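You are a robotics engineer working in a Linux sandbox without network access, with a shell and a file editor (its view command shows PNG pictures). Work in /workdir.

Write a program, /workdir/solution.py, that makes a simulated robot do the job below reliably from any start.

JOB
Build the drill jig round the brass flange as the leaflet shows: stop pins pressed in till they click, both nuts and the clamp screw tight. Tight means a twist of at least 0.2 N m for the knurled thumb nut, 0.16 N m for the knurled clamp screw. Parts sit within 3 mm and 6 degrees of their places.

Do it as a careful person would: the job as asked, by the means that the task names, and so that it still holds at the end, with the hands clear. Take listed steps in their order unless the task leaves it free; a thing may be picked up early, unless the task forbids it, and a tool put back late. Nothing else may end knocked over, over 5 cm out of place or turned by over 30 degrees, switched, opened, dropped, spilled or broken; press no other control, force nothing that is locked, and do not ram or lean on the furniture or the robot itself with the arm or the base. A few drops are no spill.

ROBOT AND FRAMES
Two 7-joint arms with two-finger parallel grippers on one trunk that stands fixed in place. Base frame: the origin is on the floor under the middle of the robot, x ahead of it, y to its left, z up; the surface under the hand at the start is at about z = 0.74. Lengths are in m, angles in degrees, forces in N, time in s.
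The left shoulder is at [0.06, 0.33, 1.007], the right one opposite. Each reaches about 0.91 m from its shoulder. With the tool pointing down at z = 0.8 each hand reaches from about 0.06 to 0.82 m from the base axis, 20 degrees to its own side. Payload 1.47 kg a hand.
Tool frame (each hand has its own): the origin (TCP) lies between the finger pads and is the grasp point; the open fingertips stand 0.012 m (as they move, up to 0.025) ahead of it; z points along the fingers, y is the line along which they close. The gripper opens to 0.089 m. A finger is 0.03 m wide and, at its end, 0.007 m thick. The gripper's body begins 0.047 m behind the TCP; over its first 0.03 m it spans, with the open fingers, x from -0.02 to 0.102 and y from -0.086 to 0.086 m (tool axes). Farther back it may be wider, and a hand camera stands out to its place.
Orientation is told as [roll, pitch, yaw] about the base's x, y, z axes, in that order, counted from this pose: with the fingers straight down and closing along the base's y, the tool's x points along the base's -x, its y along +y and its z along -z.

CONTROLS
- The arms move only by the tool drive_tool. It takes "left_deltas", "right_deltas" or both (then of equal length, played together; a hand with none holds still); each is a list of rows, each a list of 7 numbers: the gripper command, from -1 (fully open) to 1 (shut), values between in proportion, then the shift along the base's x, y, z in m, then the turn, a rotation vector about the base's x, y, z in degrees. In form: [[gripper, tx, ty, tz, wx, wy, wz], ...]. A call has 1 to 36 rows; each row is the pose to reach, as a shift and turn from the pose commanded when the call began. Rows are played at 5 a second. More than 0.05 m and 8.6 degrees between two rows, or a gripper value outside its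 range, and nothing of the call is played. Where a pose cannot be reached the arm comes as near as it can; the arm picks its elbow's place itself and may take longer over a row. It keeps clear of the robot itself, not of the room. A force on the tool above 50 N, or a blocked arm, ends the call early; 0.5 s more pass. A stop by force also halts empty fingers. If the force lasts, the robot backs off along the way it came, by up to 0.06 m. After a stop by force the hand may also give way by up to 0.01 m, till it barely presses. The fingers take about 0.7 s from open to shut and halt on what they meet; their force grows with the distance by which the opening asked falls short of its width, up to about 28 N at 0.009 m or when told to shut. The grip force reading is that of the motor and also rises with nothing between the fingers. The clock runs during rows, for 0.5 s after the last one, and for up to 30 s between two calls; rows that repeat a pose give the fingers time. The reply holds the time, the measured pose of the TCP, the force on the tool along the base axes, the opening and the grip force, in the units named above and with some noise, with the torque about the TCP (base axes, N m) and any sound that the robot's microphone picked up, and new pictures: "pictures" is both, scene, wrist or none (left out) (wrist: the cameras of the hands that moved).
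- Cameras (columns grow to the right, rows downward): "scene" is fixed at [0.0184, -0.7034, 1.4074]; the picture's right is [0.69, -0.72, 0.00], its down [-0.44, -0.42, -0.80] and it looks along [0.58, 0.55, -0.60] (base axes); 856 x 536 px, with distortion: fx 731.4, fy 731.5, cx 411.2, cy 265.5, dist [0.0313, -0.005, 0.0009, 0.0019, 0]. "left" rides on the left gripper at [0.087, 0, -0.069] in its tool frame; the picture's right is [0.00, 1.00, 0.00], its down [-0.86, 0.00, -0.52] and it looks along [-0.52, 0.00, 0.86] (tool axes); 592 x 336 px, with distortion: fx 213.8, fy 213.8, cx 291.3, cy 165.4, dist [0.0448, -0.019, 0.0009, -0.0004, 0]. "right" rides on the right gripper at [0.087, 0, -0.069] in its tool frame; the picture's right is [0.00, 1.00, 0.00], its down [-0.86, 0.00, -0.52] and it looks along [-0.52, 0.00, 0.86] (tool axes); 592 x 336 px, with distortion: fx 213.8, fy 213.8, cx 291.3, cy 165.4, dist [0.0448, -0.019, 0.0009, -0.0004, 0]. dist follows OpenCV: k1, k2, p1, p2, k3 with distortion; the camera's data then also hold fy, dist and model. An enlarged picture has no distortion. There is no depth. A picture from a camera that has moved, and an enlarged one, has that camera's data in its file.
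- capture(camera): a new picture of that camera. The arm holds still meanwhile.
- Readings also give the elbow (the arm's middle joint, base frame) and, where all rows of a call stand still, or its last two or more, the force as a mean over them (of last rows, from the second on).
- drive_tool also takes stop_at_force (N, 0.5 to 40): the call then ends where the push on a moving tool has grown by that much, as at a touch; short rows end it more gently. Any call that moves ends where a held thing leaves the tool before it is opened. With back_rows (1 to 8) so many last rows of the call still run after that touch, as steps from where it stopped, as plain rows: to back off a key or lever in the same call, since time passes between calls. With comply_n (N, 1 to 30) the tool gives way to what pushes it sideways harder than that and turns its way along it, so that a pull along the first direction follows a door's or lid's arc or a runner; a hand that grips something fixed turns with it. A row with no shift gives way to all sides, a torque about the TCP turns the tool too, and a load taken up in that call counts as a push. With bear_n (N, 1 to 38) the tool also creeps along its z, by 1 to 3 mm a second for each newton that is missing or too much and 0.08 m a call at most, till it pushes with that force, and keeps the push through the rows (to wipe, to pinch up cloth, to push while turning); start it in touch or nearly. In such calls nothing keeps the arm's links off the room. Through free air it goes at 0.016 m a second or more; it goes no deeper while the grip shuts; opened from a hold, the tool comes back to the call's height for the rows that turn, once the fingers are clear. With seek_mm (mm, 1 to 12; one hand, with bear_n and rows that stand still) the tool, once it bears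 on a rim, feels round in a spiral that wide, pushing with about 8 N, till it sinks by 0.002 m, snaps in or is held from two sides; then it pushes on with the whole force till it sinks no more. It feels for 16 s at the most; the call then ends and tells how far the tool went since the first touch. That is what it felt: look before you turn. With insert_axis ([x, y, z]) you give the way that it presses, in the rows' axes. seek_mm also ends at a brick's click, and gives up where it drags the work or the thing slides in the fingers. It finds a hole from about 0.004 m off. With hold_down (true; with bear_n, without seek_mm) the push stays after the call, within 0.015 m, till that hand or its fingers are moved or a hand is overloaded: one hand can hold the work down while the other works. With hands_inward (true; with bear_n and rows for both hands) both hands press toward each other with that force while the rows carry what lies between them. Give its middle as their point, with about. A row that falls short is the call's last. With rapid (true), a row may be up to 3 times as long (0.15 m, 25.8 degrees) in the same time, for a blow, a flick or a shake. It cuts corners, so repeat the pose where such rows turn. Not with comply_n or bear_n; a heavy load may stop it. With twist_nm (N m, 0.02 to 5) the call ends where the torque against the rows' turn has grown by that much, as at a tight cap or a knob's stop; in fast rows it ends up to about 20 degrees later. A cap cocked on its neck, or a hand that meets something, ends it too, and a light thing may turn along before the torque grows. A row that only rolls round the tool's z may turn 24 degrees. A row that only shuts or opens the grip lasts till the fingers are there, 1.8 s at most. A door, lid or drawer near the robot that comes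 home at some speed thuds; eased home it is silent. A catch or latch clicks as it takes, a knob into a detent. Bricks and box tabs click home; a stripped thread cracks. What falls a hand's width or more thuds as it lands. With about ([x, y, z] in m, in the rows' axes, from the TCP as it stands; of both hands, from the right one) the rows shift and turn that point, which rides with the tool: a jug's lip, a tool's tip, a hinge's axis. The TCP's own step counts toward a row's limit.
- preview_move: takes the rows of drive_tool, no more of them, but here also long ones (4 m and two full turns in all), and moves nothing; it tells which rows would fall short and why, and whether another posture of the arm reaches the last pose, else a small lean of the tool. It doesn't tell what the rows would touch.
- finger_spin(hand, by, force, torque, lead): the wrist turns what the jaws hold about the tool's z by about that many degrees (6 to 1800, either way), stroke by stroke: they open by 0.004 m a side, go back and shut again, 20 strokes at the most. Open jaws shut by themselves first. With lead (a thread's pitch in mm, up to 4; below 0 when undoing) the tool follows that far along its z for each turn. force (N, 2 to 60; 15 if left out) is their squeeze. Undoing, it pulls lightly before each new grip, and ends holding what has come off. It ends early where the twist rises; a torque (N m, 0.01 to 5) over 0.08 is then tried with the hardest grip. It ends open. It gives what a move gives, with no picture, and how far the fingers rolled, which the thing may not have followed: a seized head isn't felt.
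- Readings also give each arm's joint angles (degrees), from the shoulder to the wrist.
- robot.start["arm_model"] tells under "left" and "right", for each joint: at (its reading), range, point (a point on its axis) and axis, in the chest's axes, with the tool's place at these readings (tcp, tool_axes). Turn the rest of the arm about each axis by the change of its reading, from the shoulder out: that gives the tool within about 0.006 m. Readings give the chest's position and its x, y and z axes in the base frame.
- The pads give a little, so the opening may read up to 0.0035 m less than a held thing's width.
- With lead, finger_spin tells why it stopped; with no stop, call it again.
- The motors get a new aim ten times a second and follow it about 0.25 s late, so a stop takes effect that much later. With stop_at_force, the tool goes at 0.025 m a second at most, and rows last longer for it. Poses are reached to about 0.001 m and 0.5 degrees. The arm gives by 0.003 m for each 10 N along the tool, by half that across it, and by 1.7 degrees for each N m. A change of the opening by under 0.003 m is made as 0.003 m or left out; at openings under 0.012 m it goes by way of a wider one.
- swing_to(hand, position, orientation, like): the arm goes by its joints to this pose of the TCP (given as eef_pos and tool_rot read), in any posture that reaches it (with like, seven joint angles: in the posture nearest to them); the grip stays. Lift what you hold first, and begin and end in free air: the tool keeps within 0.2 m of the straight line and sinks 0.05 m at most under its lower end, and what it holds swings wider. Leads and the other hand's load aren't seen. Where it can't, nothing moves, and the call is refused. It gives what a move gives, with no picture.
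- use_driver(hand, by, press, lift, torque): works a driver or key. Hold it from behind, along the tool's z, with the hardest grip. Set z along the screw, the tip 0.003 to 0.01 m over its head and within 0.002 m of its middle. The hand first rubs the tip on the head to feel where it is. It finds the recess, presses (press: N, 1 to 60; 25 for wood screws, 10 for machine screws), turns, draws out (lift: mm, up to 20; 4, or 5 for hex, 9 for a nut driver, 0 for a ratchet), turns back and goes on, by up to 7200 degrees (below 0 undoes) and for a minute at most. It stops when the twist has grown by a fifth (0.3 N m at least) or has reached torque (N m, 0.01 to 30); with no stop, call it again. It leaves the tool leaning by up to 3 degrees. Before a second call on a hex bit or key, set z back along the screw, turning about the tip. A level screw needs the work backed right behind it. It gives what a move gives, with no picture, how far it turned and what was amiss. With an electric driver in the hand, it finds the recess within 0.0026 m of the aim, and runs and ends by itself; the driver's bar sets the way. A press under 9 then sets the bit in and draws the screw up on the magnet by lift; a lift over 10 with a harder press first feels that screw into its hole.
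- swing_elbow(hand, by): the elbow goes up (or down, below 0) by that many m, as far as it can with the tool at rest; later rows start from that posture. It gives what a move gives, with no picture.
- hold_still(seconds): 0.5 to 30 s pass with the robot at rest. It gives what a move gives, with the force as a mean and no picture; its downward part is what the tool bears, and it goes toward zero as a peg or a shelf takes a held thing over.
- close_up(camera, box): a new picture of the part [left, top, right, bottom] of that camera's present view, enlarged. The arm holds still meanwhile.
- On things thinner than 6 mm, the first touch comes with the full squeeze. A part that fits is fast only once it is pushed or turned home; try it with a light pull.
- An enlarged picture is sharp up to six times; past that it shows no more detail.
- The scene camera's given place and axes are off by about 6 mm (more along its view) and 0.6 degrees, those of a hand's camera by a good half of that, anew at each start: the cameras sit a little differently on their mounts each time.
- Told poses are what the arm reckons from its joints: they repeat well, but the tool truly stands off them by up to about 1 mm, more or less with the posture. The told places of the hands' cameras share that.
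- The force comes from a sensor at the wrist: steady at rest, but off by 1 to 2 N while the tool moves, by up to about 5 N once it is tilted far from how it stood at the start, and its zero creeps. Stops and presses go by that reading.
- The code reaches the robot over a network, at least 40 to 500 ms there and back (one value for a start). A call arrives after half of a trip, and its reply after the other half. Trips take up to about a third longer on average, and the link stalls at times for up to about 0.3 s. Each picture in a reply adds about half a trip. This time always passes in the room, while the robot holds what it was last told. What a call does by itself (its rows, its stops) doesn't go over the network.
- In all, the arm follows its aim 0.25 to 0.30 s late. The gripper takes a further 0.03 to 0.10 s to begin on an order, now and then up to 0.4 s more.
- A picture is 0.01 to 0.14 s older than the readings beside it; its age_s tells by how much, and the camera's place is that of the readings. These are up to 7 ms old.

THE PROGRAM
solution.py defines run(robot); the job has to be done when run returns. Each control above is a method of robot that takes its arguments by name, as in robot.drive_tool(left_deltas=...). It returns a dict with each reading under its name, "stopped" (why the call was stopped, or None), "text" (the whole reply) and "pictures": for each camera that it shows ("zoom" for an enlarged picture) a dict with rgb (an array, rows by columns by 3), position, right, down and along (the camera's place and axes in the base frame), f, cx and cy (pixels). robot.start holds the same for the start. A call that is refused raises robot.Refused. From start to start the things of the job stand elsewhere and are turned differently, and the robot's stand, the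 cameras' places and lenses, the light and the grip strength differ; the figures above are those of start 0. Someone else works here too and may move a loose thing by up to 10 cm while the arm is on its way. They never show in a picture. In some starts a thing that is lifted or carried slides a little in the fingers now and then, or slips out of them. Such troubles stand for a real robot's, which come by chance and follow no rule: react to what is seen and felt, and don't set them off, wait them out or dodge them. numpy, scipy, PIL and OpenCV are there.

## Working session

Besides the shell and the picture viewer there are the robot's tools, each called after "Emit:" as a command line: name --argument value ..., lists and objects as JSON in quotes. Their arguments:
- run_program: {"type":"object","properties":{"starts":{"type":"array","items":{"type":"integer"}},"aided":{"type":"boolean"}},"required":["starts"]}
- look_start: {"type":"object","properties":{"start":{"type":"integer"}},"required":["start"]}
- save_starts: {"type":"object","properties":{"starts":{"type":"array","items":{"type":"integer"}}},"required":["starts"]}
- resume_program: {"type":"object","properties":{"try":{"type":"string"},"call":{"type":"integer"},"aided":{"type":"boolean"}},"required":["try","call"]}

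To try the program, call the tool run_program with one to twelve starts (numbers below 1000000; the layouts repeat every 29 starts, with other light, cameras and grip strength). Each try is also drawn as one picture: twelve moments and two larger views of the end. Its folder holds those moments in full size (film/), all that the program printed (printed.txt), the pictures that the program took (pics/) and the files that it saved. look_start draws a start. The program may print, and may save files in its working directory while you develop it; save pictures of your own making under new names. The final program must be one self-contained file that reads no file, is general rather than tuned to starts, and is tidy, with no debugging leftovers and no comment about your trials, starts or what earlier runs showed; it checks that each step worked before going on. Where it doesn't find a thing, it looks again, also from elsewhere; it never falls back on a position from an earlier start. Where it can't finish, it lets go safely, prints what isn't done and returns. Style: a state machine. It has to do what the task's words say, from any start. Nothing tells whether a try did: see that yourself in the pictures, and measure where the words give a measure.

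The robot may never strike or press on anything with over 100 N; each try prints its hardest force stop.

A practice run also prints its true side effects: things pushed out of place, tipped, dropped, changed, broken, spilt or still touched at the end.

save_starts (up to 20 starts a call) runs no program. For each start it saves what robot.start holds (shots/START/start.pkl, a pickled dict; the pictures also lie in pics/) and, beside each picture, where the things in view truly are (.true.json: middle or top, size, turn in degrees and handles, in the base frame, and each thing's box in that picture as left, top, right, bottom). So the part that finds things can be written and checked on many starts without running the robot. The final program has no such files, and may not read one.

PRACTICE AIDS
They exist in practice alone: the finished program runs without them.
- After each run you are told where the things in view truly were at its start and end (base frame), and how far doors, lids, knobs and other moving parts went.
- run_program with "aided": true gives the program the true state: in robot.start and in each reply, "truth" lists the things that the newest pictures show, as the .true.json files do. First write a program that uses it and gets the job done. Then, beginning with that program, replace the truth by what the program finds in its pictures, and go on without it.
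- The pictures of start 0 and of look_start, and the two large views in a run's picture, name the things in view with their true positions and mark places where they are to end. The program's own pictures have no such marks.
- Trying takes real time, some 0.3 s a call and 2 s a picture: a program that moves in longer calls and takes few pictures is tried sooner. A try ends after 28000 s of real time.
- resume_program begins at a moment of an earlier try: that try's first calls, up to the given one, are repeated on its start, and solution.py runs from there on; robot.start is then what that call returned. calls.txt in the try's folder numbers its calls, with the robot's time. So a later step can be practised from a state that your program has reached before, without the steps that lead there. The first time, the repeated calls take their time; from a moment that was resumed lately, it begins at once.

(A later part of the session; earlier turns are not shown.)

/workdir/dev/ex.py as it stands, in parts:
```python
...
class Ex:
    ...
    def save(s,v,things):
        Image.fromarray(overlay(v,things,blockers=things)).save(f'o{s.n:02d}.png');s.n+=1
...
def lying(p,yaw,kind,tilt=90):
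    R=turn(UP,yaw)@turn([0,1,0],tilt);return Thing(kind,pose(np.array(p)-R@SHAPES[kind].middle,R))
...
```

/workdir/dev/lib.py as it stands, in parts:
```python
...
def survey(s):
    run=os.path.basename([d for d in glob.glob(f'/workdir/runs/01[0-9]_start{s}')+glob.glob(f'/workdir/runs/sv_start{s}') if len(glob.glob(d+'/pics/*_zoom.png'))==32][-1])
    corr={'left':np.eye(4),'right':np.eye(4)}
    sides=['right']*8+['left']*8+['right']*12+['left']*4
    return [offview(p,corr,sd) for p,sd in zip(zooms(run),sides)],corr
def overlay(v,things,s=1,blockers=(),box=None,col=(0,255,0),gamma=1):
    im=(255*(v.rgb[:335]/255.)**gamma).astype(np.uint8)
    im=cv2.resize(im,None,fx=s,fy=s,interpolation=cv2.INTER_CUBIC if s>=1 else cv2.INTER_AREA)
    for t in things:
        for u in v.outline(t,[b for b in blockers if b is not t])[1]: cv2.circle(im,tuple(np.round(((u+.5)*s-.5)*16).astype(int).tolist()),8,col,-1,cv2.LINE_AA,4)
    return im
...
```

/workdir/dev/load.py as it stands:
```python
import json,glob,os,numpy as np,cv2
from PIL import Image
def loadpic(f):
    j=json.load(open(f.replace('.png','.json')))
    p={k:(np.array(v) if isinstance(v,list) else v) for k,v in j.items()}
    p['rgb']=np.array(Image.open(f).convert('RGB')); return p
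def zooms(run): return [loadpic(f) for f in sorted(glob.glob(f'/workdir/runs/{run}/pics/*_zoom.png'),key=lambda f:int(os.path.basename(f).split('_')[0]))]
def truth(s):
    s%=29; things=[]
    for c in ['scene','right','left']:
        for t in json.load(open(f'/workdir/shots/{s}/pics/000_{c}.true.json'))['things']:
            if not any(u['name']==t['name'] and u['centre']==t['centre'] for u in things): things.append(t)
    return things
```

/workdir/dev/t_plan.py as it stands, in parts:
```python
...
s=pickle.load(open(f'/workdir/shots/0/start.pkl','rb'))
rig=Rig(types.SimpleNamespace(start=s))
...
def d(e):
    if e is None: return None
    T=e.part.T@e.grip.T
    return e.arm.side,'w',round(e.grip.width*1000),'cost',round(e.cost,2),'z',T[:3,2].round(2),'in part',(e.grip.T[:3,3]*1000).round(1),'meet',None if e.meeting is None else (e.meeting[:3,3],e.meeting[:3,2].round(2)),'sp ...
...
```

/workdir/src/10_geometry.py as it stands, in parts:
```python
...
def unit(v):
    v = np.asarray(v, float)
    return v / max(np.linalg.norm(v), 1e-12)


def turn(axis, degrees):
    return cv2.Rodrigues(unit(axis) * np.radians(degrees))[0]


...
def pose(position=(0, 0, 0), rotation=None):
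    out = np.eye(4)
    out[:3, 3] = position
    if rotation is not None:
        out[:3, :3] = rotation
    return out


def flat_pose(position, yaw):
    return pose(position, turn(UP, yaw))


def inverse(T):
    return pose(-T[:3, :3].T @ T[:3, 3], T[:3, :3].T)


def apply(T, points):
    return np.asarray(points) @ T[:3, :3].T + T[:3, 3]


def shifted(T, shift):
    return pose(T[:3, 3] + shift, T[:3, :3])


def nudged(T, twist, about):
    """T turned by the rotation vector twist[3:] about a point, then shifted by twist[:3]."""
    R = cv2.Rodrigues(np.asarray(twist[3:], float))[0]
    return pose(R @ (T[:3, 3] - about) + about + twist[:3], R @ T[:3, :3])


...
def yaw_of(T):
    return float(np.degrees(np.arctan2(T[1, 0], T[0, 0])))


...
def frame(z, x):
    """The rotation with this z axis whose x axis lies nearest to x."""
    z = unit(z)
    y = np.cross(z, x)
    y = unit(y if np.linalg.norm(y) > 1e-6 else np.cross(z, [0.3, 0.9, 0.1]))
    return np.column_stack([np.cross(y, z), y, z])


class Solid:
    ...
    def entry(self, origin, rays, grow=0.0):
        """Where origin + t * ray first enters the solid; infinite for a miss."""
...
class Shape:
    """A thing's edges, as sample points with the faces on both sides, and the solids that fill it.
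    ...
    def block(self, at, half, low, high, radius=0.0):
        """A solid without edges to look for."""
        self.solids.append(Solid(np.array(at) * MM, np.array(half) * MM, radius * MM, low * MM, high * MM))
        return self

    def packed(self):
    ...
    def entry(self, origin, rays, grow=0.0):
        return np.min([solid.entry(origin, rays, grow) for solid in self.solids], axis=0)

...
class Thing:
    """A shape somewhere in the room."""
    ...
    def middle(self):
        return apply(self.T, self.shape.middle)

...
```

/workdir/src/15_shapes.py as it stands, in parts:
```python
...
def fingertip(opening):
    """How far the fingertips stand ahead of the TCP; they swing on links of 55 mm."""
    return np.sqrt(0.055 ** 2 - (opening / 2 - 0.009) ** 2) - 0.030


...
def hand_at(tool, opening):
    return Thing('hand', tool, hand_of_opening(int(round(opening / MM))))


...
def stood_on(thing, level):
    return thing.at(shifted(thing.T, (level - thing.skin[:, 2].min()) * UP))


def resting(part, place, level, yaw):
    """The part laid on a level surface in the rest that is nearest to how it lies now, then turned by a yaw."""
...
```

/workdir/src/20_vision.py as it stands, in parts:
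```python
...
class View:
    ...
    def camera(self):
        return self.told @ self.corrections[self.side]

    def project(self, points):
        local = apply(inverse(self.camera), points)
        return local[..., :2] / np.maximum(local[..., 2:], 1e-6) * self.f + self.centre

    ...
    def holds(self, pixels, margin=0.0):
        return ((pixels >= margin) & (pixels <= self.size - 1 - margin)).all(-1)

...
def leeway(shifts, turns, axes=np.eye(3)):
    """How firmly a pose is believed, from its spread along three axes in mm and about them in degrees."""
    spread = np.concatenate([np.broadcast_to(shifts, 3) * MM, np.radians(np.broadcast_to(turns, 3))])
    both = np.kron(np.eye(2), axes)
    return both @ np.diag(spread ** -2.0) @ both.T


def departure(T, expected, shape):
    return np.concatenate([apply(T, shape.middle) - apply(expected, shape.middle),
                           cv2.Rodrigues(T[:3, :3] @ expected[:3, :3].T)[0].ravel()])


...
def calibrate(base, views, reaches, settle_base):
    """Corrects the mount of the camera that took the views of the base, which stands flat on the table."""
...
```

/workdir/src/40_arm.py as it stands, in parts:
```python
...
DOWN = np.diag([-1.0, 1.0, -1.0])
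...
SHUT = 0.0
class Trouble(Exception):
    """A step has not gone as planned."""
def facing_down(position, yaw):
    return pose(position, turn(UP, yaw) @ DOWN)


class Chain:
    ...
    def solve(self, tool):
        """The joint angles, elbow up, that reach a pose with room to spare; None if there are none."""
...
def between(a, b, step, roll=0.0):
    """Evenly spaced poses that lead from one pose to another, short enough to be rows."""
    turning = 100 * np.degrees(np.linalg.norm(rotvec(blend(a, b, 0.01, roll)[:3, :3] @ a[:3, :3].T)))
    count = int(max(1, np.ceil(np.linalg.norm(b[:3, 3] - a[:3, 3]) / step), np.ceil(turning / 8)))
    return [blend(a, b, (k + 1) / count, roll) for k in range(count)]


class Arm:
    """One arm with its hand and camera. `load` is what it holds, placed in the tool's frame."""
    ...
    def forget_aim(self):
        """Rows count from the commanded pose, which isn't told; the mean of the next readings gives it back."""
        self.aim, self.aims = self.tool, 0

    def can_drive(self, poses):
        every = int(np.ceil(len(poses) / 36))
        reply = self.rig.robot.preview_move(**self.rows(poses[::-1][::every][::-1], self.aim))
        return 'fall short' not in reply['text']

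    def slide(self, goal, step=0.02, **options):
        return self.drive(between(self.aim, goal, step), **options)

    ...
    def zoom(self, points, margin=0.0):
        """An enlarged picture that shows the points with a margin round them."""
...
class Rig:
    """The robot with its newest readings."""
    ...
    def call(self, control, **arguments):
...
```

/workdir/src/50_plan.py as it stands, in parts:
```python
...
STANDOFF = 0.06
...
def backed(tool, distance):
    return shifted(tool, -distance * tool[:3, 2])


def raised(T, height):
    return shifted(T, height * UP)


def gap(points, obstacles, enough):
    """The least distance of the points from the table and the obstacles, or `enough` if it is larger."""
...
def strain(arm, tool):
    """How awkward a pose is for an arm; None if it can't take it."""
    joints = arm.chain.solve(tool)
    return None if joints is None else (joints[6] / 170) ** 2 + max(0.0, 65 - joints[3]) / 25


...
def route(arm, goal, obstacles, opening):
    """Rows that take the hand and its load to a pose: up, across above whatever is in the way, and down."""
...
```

```bash
cd /workdir
cat > src/60_job.py <<'E'

# ---------------------------------------------------------------- the job

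class Seat:
    """A part's place: on which fitted thing, where on it in mm, and how far above it the part first engages."""

    def __init__(self, name, kind, on, at, entry):
        self.name, self.kind, self.on = name, kind, on
        self.T, self.entry = pose(np.array(at) * MM), entry * MM


SEATS = [
    *(Seat(f'rest bar {k + 1}', 'bar', 'base', (0, y, 14), 4) for k, y in enumerate((19.55, -19.55))),
    Seat('spigot', 'spigot', 'base', (0, 0, 8), 10),
    *(Seat(f'stop pin {k + 1}', 'pin', 'base', (x, 34.9, 8), 10) for k, x in enumerate((20, -20))),
    Seat('flange', 'flange', 'base', (0, 0, 30), 16),
    Seat('clamp pad', 'pad', 'flange', (0, 0, 11), 5),
    *(Seat(f'pillar {k + 1}', 'pillar', 'base', (x, 0, 18), 62) for k, x in enumerate((66, -66))),
    Seat('bush plate', 'plate', 'base', (0, 0, 58), 22),
    *(Seat(f'washer {k + 1}', 'washer', 'base', (x, 0, 68), 12) for k, x in enumerate((66, -66))),
    *(Seat(f'thumb nut {k + 1}', 'nut', 'base', (x, 0, 72), 8) for k, x in enumerate((66, -66))),
    *(Seat(f'drill bush {k + 1}', 'bush', 'bush plate', (x, y, -8), 18)
      for k, (x, y) in enumerate(itertools.product((26, -26), (13, -13)))),
    Seat('clamp screw', 'screw', 'bush plate', (0, 0, -3), 13),
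]
PARKED = {'left': facing_down((0.30, 0.30, 0.98), 175), 'right': facing_down((0.32, -0.45, 0.98), 165)}
FINE = (1.5, 1, 0.6, 0.4)
GIVE_DOWN, GIVE_OUT, GIVE_ACROSS = 0.6 * MM, 0.25 * MM, 0.5 * MM


def between_pads(load, grip):
    """A held part's pose in the tool, set square and midway between the pads."""
    closing = load.T[:3, :3] @ grip.T[:3, 1]
    T = nudged(load.T, np.concatenate([np.zeros(3), np.cross(closing, Y_AXIS)]), load.middle)
    return load.at(shifted(T, (0, -load.middle[1], 0)))


class Job:
    """The state machine. Each state is a method that returns the next one."""

    def __init__(self, robot):
        self.rig = Rig(robot)
        self.left, self.right = self.rig.left, self.rig.right
        self.base, self.fixtures, self.loose = None, [], []
        self.fitted = {}
        self.todo, self.errand, self.setbacks = list(SEATS), None, 0

    # ------------------------------------------------------------ what is known

    @property
    def seat(self):
        return self.todo[0]

    def part_of_jig(self, name):
        return self.base if name == 'base' else self.fitted[name].at(self.base.T @ self.fitted[name].T)

    @property
    def jig(self):
        return [self.part_of_jig(name) for name in ['base', *self.fitted]]

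    @property
    def seat_pose(self):
        return self.part_of_jig(self.seat.on).T @ self.seat.T

    def obstacles(self, but=None):
        return self.jig + self.fixtures + [part for part in self.loose if part is not but]

    def other(self, arm):
        return self.left if arm is self.right else self.right

    # ------------------------------------------------------------ moves

    def swing_home(self, arm):
        home = PARKED[arm.side]
        self.rig.call('swing_to', hand=arm.side, position=home[:3, 3].tolist(), like=arm.chain.solve(home).tolist(),
                      orientation=Rotation.from_matrix(home[:3, :3] @ DOWN).as_euler('xyz', True).tolist())
        arm.forget_aim()

    def travel(self, arm, goal, opening=None):
        if opening is not None:
            arm.asked = opening
        obstacles = self.obstacles() if self.base else []
        rows = route(arm, goal, obstacles, max(arm.opening, arm.asked))
        if not arm.can_drive(rows):
            raise Trouble(f'the {arm.side} arm would not get there')
        self.expect(arm, arm.drive(rows + [goal]))

    def park(self, arm):
        if np.linalg.norm(arm.aim[:3, 3] - PARKED[arm.side][:3, 3]) > 0.02:
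            self.travel(arm, PARKED[arm.side])

    def expect(self, arm, stopped=None):
        """Raises if a move was cut short or the hand has lost its load."""
        if arm.load and arm.opening < arm.pinch.width - 0.005:
            raise Trouble(f'the {arm.load.kind} has slipped from the fingers')
        if stopped:
            raise Trouble(f'the {arm.side} hand was stopped: {stopped}')

    def take(self, arm, part, grip):
        """Goes in from the standoff and closes on the part."""
        tool = part.T @ grip.T
        arm.asked = grip.opening
        self.expect(arm, arm.drive(between(arm.aim, backed(tool, 0.04), 0.02) + [backed(tool, 0.04)] * 2))
        self.expect(arm, arm.drive(between(arm.aim, tool, 0.005), stop_at_force=5))
        arm.grip(SHUT)
        if not -0.004 < arm.opening - grip.width < 0.002:
            raise Trouble(f'the fingers have not closed on the {part.kind} as they should')
        arm.load, arm.pinch = between_pads(part.at(inverse(arm.tool) @ part.T), grip), grip

    def let_go(self, arm, play=0.007):
        arm.grip(min(FULL_OPENING, arm.opening + play))
        arm.load = None

    def push(self, place, force, circle=0.0):
        """One step toward pushing down with a force, allowing for the arm's give, so the tool stays over its place."""
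        arm = self.right
        felt, out = arm.force - self.tare, unit([*(place[:2] - arm.chain.shoulder[:2]), 0])
        more = float(np.clip(force - felt[2], -40, 7))
        astray = (arm.tool[:3, 3] - place - GIVE_ACROSS * felt) * (1, 1, 0)
        goal = shifted(arm.aim, -more * (GIVE_DOWN * UP + GIVE_OUT * out) - 0.8 * astray)
        rows = between(arm.aim, goal, 0.002)
        if circle:
            rows += [shifted(goal, circle * turn(UP, degrees)[0]) for degrees in range(0, 400, 50)]
        self.expect(arm, arm.drive(rows + [goal], free=False))

    def ease_off(self, place):
        arm = self.right
        arm.drive(between(arm.aim, pose([*place[:2], arm.tool[2, 3]], arm.aim[:3, :3]), 0.004), free=False)

    # ------------------------------------------------------------ looks

    def look_at_load(self, arm, view):
        held = arm.held
        belief = leeway((2, 0.15, 2), (0.3, 3, 0.3), arm.tool[:3, :3])
        seen = fit(held, [view], (3, 2, *FINE), belief)
        log('load', held.kind, departure(seen.T, held.T, held.shape), seen.score, view=view, things=[seen])
        arm.load = between_pads(seen.at(inverse(arm.tool) @ seen.T), arm.pinch)

    def look_at_jig(self, views, blockers=()):
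        """Measures the base anew, and the part on which the next one sits."""
        jig = self.jig
        seen = fit(self.base, views, (3, 2, *FINE), leeway((2, 2, 0.3), (0.05, 0.05, 2)), [*jig[1:], *blockers])
        log('base', departure(seen.T, self.base.T, seen.shape), seen.score, view=views[-1], things=[seen, *jig[1:]])
        self.base = seen
        if self.seat.on != 'base':
            holder = self.part_of_jig(self.seat.on)
            others = [self.part_of_jig(name) for name in self.fitted if name != self.seat.on]
            seen = fit(holder, views, FINE, leeway((0.5, 0.5, 0.2), (0.1, 0.1, 1)), [*others, *blockers])
            log('holder', departure(seen.T, holder.T, seen.shape), seen.score)
            self.fitted[self.seat.on] = seen.at(inverse(self.base.T) @ seen.T)

    # ------------------------------------------------------------ states

    def choose(self):
        """Picks the part for the next seat and the way to bring it on."""
        if not self.todo:
            return self.finish
        parts = [part for part in self.loose if part.kind == self.seat.kind]
        for planner in (direct_errand, giving_errand, relay_errand):
            errands = [(planner(self.rig, part, self.obstacles(part)), part) for part in parts]
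            errands = [entry for entry in errands if entry[0]]
            if errands:
                self.errand, self.wanted = min(errands, key=lambda entry: entry[0].cost)
                log(planner.__name__, self.seat.name, self.errand.arm.side, self.errand.cost, self.wanted.middle)
                return self.fetch
        raise Trouble(f'no way to take a {self.seat.kind}')

    def fetch(self):
        arm, part, grip = self.errand.arm, self.errand.part, self.errand.grip
        self.park(self.other(arm))
        self.travel(arm, backed(part.T @ grip.T, STANDOFF), max(grip.opening, min(FULL_OPENING, grip.width + 0.04)))
        view = arm.zoom(part.skin, 0.01)
        seen = fit(part, [view], (4, 3, 2, *FINE), leeway((4, 4, 0.3), (0.5, 0.5, 8)), self.obstacles(self.wanted))
        log('part', departure(seen.T, part.T, seen.shape), seen.score, view=view, things=[seen])
        self.take(arm, seen, grip)
        self.loose.remove(self.wanted)
        self.expect(arm, arm.slide(raised(arm.aim, 0.025), 0.006))
        return self.set_down if self.errand.spot is not None else self.hand_over if self.errand.taking else self.bring

    def set_down(self):
        arm = self.errand.arm
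        self.travel(arm, raised(self.errand.spot @ inverse(arm.load.T), 0.04))
        self.look_at_load(arm, arm.zoom(arm.held.skin, 0.01))
        tool = self.errand.spot @ inverse(arm.load.T)
        self.expect(arm, arm.slide(raised(tool, 0.008)))
        arm.slide(raised(tool, -0.002), 0.002, stop_at_force=2.5, free=False)
        self.expect(arm)
        self.loose.append(resting(arm.held, arm.held.middle[:2], TABLE, 0))
        self.let_go(arm, 0.012)
        self.expect(arm, arm.slide(backed(arm.aim, 0.04)))
        return self.choose

    def hand_over(self):
        giver, taker, grip = self.left, self.right, self.errand.taking
        self.travel(giver, self.errand.meeting @ inverse(giver.load.T))
        self.travel(taker, backed(giver.held.T @ grip.T, STANDOFF), grip.width + 0.03)
        view = taker.zoom(giver.held.skin, 0.012)
        seen = fit(giver.held, [view], (4, 3, 2, *FINE), leeway(2, 3), [giver.hand])
        log('given', departure(seen.T, giver.held.T, seen.shape), seen.score, view=view, things=[seen])
        self.take(taker, seen, grip)
        self.let_go(giver, 0.012)
        self.expect(giver, giver.slide(backed(giver.aim, 0.05)))
        self.park(giver)
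        self.expect(taker)
        return self.bring

    def seated_tool(self):
        """The pose of the tool that puts its load in the seat."""
        seat, load = self.seat_pose, self.right.load
        if load.shape.round:
            seat = pose(seat[:3, 3], frame(seat[:3, 2], self.heading @ load.T[:3, 0]))
        elif (self.heading @ load.T[:3, 0]) @ seat[:3, 0] < 0:
            seat = seat @ flat_pose((0, 0, 0), 180)
        return seat @ inverse(load.T)

    def bring(self):
        """Chooses how the hand is to stand at the seat, and lines the part up over it."""
        arm, choices = self.right, []
        for yaw in range(0, 360, 15):
            self.heading = facing_down((0, 0, 0), yaw_of(self.base.T) + yaw)[:3, :3]
            tool = self.seated_tool()
            cost = strain(arm, tool)
            if cost is not None:
                hand = hand_at(raised(tool, 0.003), min(FULL_OPENING, arm.pinch.width + 0.007))
                choices.append((cost + 4 - gap(hand.skin, self.obstacles(), 0.004) / MM, yaw, self.heading))
        self.heading = min(choices, key=lambda choice: choice[:2])[2]
        for clearance in (0.025, 0.006):
            tool = raised(self.seated_tool(), self.seat.entry + clearance)
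            if clearance > 0.01:
                self.travel(arm, tool)
            else:
                self.expect(arm, arm.drive(between(arm.aim, tool, 0.008) + [tool]))
            views = [arm.zoom(np.vstack([arm.held.skin, raised(arm.held.T, -clearance)[:3, 3]]), 0.008)]
            self.look_at_load(arm, views[0])
            self.look_at_jig(views + [arm.zoom(self.base.skin)], [arm.held])
        return self.insert

    def insert(self):
        arm, tool = self.right, self.seated_tool()
        self.expect(arm, arm.drive([raised(tool, self.seat.entry + 0.004), raised(tool, self.seat.entry + 0.002)]))
        self.tare = arm.force
        if self.seat.kind in ('nut', 'screw'):
            return self.start_thread
        depth = 0.004 if self.seat.kind == 'pin' else 0.0

        def height():
            return arm.tool[2, 3] - tool[2, 3]

        for attempt in range(4):
            rows = between(arm.aim, raised(arm.aim, -0.006), 0.0015)
            rows += between(rows[-1], raised(tool, 0.003), 0.005) if rows[-1][2, 3] > tool[2, 3] + 0.004 else []
            rows += between(rows[-1], raised(tool, -0.003), 0.0015)
            arm.drive(rows, stop_at_force=3, free=False)
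            self.expect(arm)
            log('down', height(), arm.force - self.tare, (arm.tool[:3, 3] - tool[:3, 3]))
            if height() < depth + 0.0012:
                break
            before = height()
            self.push(tool[:3, 3], 4, circle=0.001 + 0.0005 * attempt)
            log('wiggled', height(), arm.force - self.tare, (arm.tool[:3, 3] - tool[:3, 3]))
            self.ease_off(tool[:3, 3] if height() > before - 0.001 else arm.tool[:3, 3])
        if self.seat.kind == 'pin':
            for force in (7, 13, 15):
                self.push(tool[:3, 3], force)
                log('pushed', height(), arm.force - self.tare, (arm.tool[:3, 3] - tool[:3, 3]))
            self.ease_off(arm.tool[:3, 3])
        self.placed = arm.held
        self.let_go(arm)
        self.expect(arm, arm.slide(raised(arm.aim, 0.03), 0.008))
        return self.press if self.seat.kind == 'pin' else self.check

    def press(self):
        """Presses a stop pin home with the shut fingertips."""
        arm = self.right
        top = apply(self.seat_pose, (0, 0, SHAPES['pin'].high[2]))
        tool = pose(top + fingertip(0) * UP, self.heading)
        arm.grip(SHUT)
        self.expect(arm, arm.slide(raised(tool, self.seat.entry + 0.002)))
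        self.tare = arm.force
        arm.slide(raised(tool, -0.002), 0.0015, stop_at_force=2.5, free=False)
        for _ in range(9):
            self.push(tool[:3, 3], 42)
            log('pressed', arm.force - self.tare, (arm.tool[:3, 3] - tool[:3, 3]), 'snap' in self.rig.reading['text'])
            if 'snap' in self.rig.reading['text']:
                break
        self.ease_off(tool[:3, 3])
        self.expect(arm, arm.slide(raised(arm.aim, 0.015)))
        return self.check

    def start_thread(self):
        raise Trouble('thread')

    def check(self):
        """Looks whether the part sits in its seat."""
        arm = self.right
        top = self.seat_pose[2, 3] + SHAPES[self.seat.kind].high[2]
        arm.asked = FULL_OPENING
        self.expect(arm, arm.drive(between(arm.aim, raised(arm.aim, top + 0.07 - arm.aim[2, 3]), 0.02) + [raised(arm.aim, top + 0.07 - arm.aim[2, 3])] * 2))
        expected = self.placed.at(pose(self.seat_pose[:3, 3], frame(UP, self.placed.T[:3, 0])))
        view = arm.zoom(expected.skin, 0.02)
        seen = fit(expected, [view], (3, 2, *FINE), leeway((0.5, 0.5, 2), (1, 1, 3)), self.jig)
        log('seated', departure(seen.T, expected.T, seen.shape), seen.score, view=view, things=[seen])
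        self.fitted[self.seat.name] = expected.at(inverse(self.base.T) @ pose([*seen.T[:2, 3], expected.T[2, 3]], frame(UP, seen.T[:3, 0])))
        self.todo.pop(0)
        return self.choose

    def finish(self):
        self.park(self.right)
        return None
E
cat > dev/harness.py <<'E'
# runs the production modules with logging; state is pickled at each state change so that runs can be resumed
import lib
from lib import *
import pickle,traceback
class Dev:
    n=0;job=None
def fmt(a):
    if isinstance(a,np.ndarray):
        if a.shape==(6,): return str(np.r_[a[:3]*1000,np.degrees(a[3:])].round(1).tolist())
        if np.abs(a).max()<0.03: return str((a*1000).round(1).tolist())+'mm'
        return str(a.round(4 if np.abs(a).max()<1.3 and a.shape==(3,) and a[2]>0.7 else 2).tolist())
    if isinstance(a,(float,np.floating)): return '%.1fmm'%(a*1000) if abs(a)<0.08 else '%.2f'%a
    return str(a)
def log(*a,view=None,things=()):
    tag=''
    if view is not None:
        tag='o%03d'%Dev.n;Image.fromarray(overlay(view,things,blockers=things,gamma=0.7)).save(tag+'.jpg',quality=90);Dev.n+=1
    print('  ',*[fmt(x) for x in a],tag)
lib.log=log
class Spy:
    def __init__(s,robot): s.r=robot;s.start=robot.start;s.Refused=robot.Refused;s.n=0;s.f=open('moves.txt','w',buffering=1)
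    def __getattr__(s,name):
        def f(**k):
            r=getattr(s.r,name)(**k);s.n+=1
            h='left' if 'left_deltas' in k or k.get('hand')=='left' or k.get('camera')=='left' else 'right'
            extra=[l for l in r['text'].split('\n') if not l.startswith(('left_','right_','chest','clock','left joints','right joints'))]
            if name=='close_up': s.f.write(f'{s.n} close_up {h}\n');return r
            s.f.write(f"{s.n} {name} {h} {len(k.get(h+'_deltas',[]))} { {a:b for a,b in k.items() if 'deltas' not in a and a not in('pictures','like')} } "+(' '.join(str(r[h+x]) for x in('_eef_pos','_tool_rot','_ft_force','_moment','_gripper_width','_joint angles'))+f" t={r['clock']}" if 'clock' in r and h+'_eef_pos' in r else '')+f' {extra}\n')
            if any('heard' in l for l in extra): print('   !',s.n,[l for l in extra if 'heard' in l])
            return r
        return f
def drive(robot,first=None,resume=None,stop=None):
    sys.stdout=open('log.txt','w',buffering=1)
    spy=Spy(robot)
    if resume:
        job,name,spy.n=pickle.load(open(resume,'rb'));job.rig.robot=spy;state=getattr(job,name)
    else:
        job=lib.Job(spy);state=first(job) if first else job.survey
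    os.makedirs('st',exist_ok=True)
    try:
        while state:
            print(state.__name__,spy.n,'t=%.0f'%job.rig.reading['clock'],job.todo[0].name if job.todo else '')
            job.rig.robot=None;rd=job.rig.reading;job.rig.reading={k:v for k,v in rd.items() if k!='pictures'}
            pickle.dump((job,state.__name__,spy.n),open(f'st/{spy.n}.pkl','wb'));job.rig.robot=spy
            if stop and stop(job,state): break
            state=job.step(state) if hasattr(job,'step') else state()
    except Exception: traceback.print_exc(file=sys.stdout)
    print('end',spy.n,'cpu %.0f'%time.process_time())
    return job
E
cat > dev/oracle0.py <<'E'
from harness import *
from ex import lying
def box(c,half,h,yaw=0): return Thing('fixture',flat_pose([*c,0.74],yaw),Shape().block((0,0),half,0,h).packed())
def first(job):
    job.swing_home(job.left);job.swing_home(job.right);R,L=job.right,job.left
    base=Thing('base',flat_pose([0.545,-0.233,0.74],-90));V=[]
    for y in(75,150,225,300):
        job.travel(R,facing_down([0.545,-0.233,0.885],y));V.append(R.zoom(base.skin,0.01))
    base=calibrate(base,V,[6,5,4,3,2,1.5,1,0.7],True);job.park(R);V=[]
    for y in(30,70):
        job.travel(L,facing_down([0.46,-0.1,0.93],y));V.append(L.zoom(base.skin,0.01))
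    calibrate(base,V,[6,5,4,3,2,1.5,1,0.7],False);job.base=base
    U=lambda k,x,y,z=0.74,yaw=0:Thing(k,flat_pose([x,y,z],yaw))
    job.loose=[U('bar',.579,.038,yaw=-175),U('bar',.656,-.119,yaw=-62),U('pillar',.611,-.039,.758),U('pillar',.413,-.077),U('washer',.496,-.388,.772),U('washer',.494,-.448,.772),
      lying([.735,-.128,.752],-90,'spigot'),U('flange',.493,-.065,.758,-23),U('pad',.523,.065),stood_on(lying([.647,-.341,.749],90,'bush',80),.74),U('bush',.39,-.201),U('bush',.64,-.509),U('bush',.461,-.294),U('plate',.712,-.237,.756,-100),
      lying([.44,-.145,.746],158,'pin'),lying([.697,.079,.746],36,'pin'),U('nut',.553,-.389,.7634),U('nut',.551,-.449,.7634),stood_on(lying([0.68,-0.497,0.754],-45,'screw',68.4),.74)]
    job.fixtures=[box((.6,-.42),(135,58),18),box((.61,-.035),(140,45),18),box((.712,-.237),(60,22),16,-100),box((.86,-.25),(50,200),60),box((.65,.23),(150,60),90)]
    return job.choose
E
cat > solution.py <<'E'
import sys; sys.path.insert(0,'/workdir/dev')
from oracle0 import *
def run(robot):
    drive(robot,first)
E
cat > dev/t_or.py <<'E'
from oracle0 import *
V,corr=survey(0)
base=calibrate(Thing('base',flat_pose([0.545,-0.233,0.74],-90)),V[24:28],[6,5,4,3,2,1.5,1,0.7],True);calibrate(base,V[28:30],[6,5,4,3,2,1.5,1,0.7],False)
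X,Y=np.meshgrid(np.arange(0.25,1.0,0.001),np.arange(0.35,-0.7,-0.001));P=np.stack([X,Y,0*X+0.758],-1)
out=np.zeros(X.shape+(3,),np.uint8);best=np.zeros(X.shape)+9
for v in V[:24]:
    uv=v.project(P).astype(np.float32);d=np.linalg.norm(P-v.camera[:3,3],axis=2);m=v.holds(uv)&(d<best)
    out[m]=cv2.remap(v.rgb,uv,None,1)[m];best[m]=d[m]
out[::100]=255;out[:,50::100]=255;out[50::100,::5]=255
Image.fromarray(out).save('/workdir/tmp/a.png')
E
cd dev; python t_or.py
```

```text
(no output)
```

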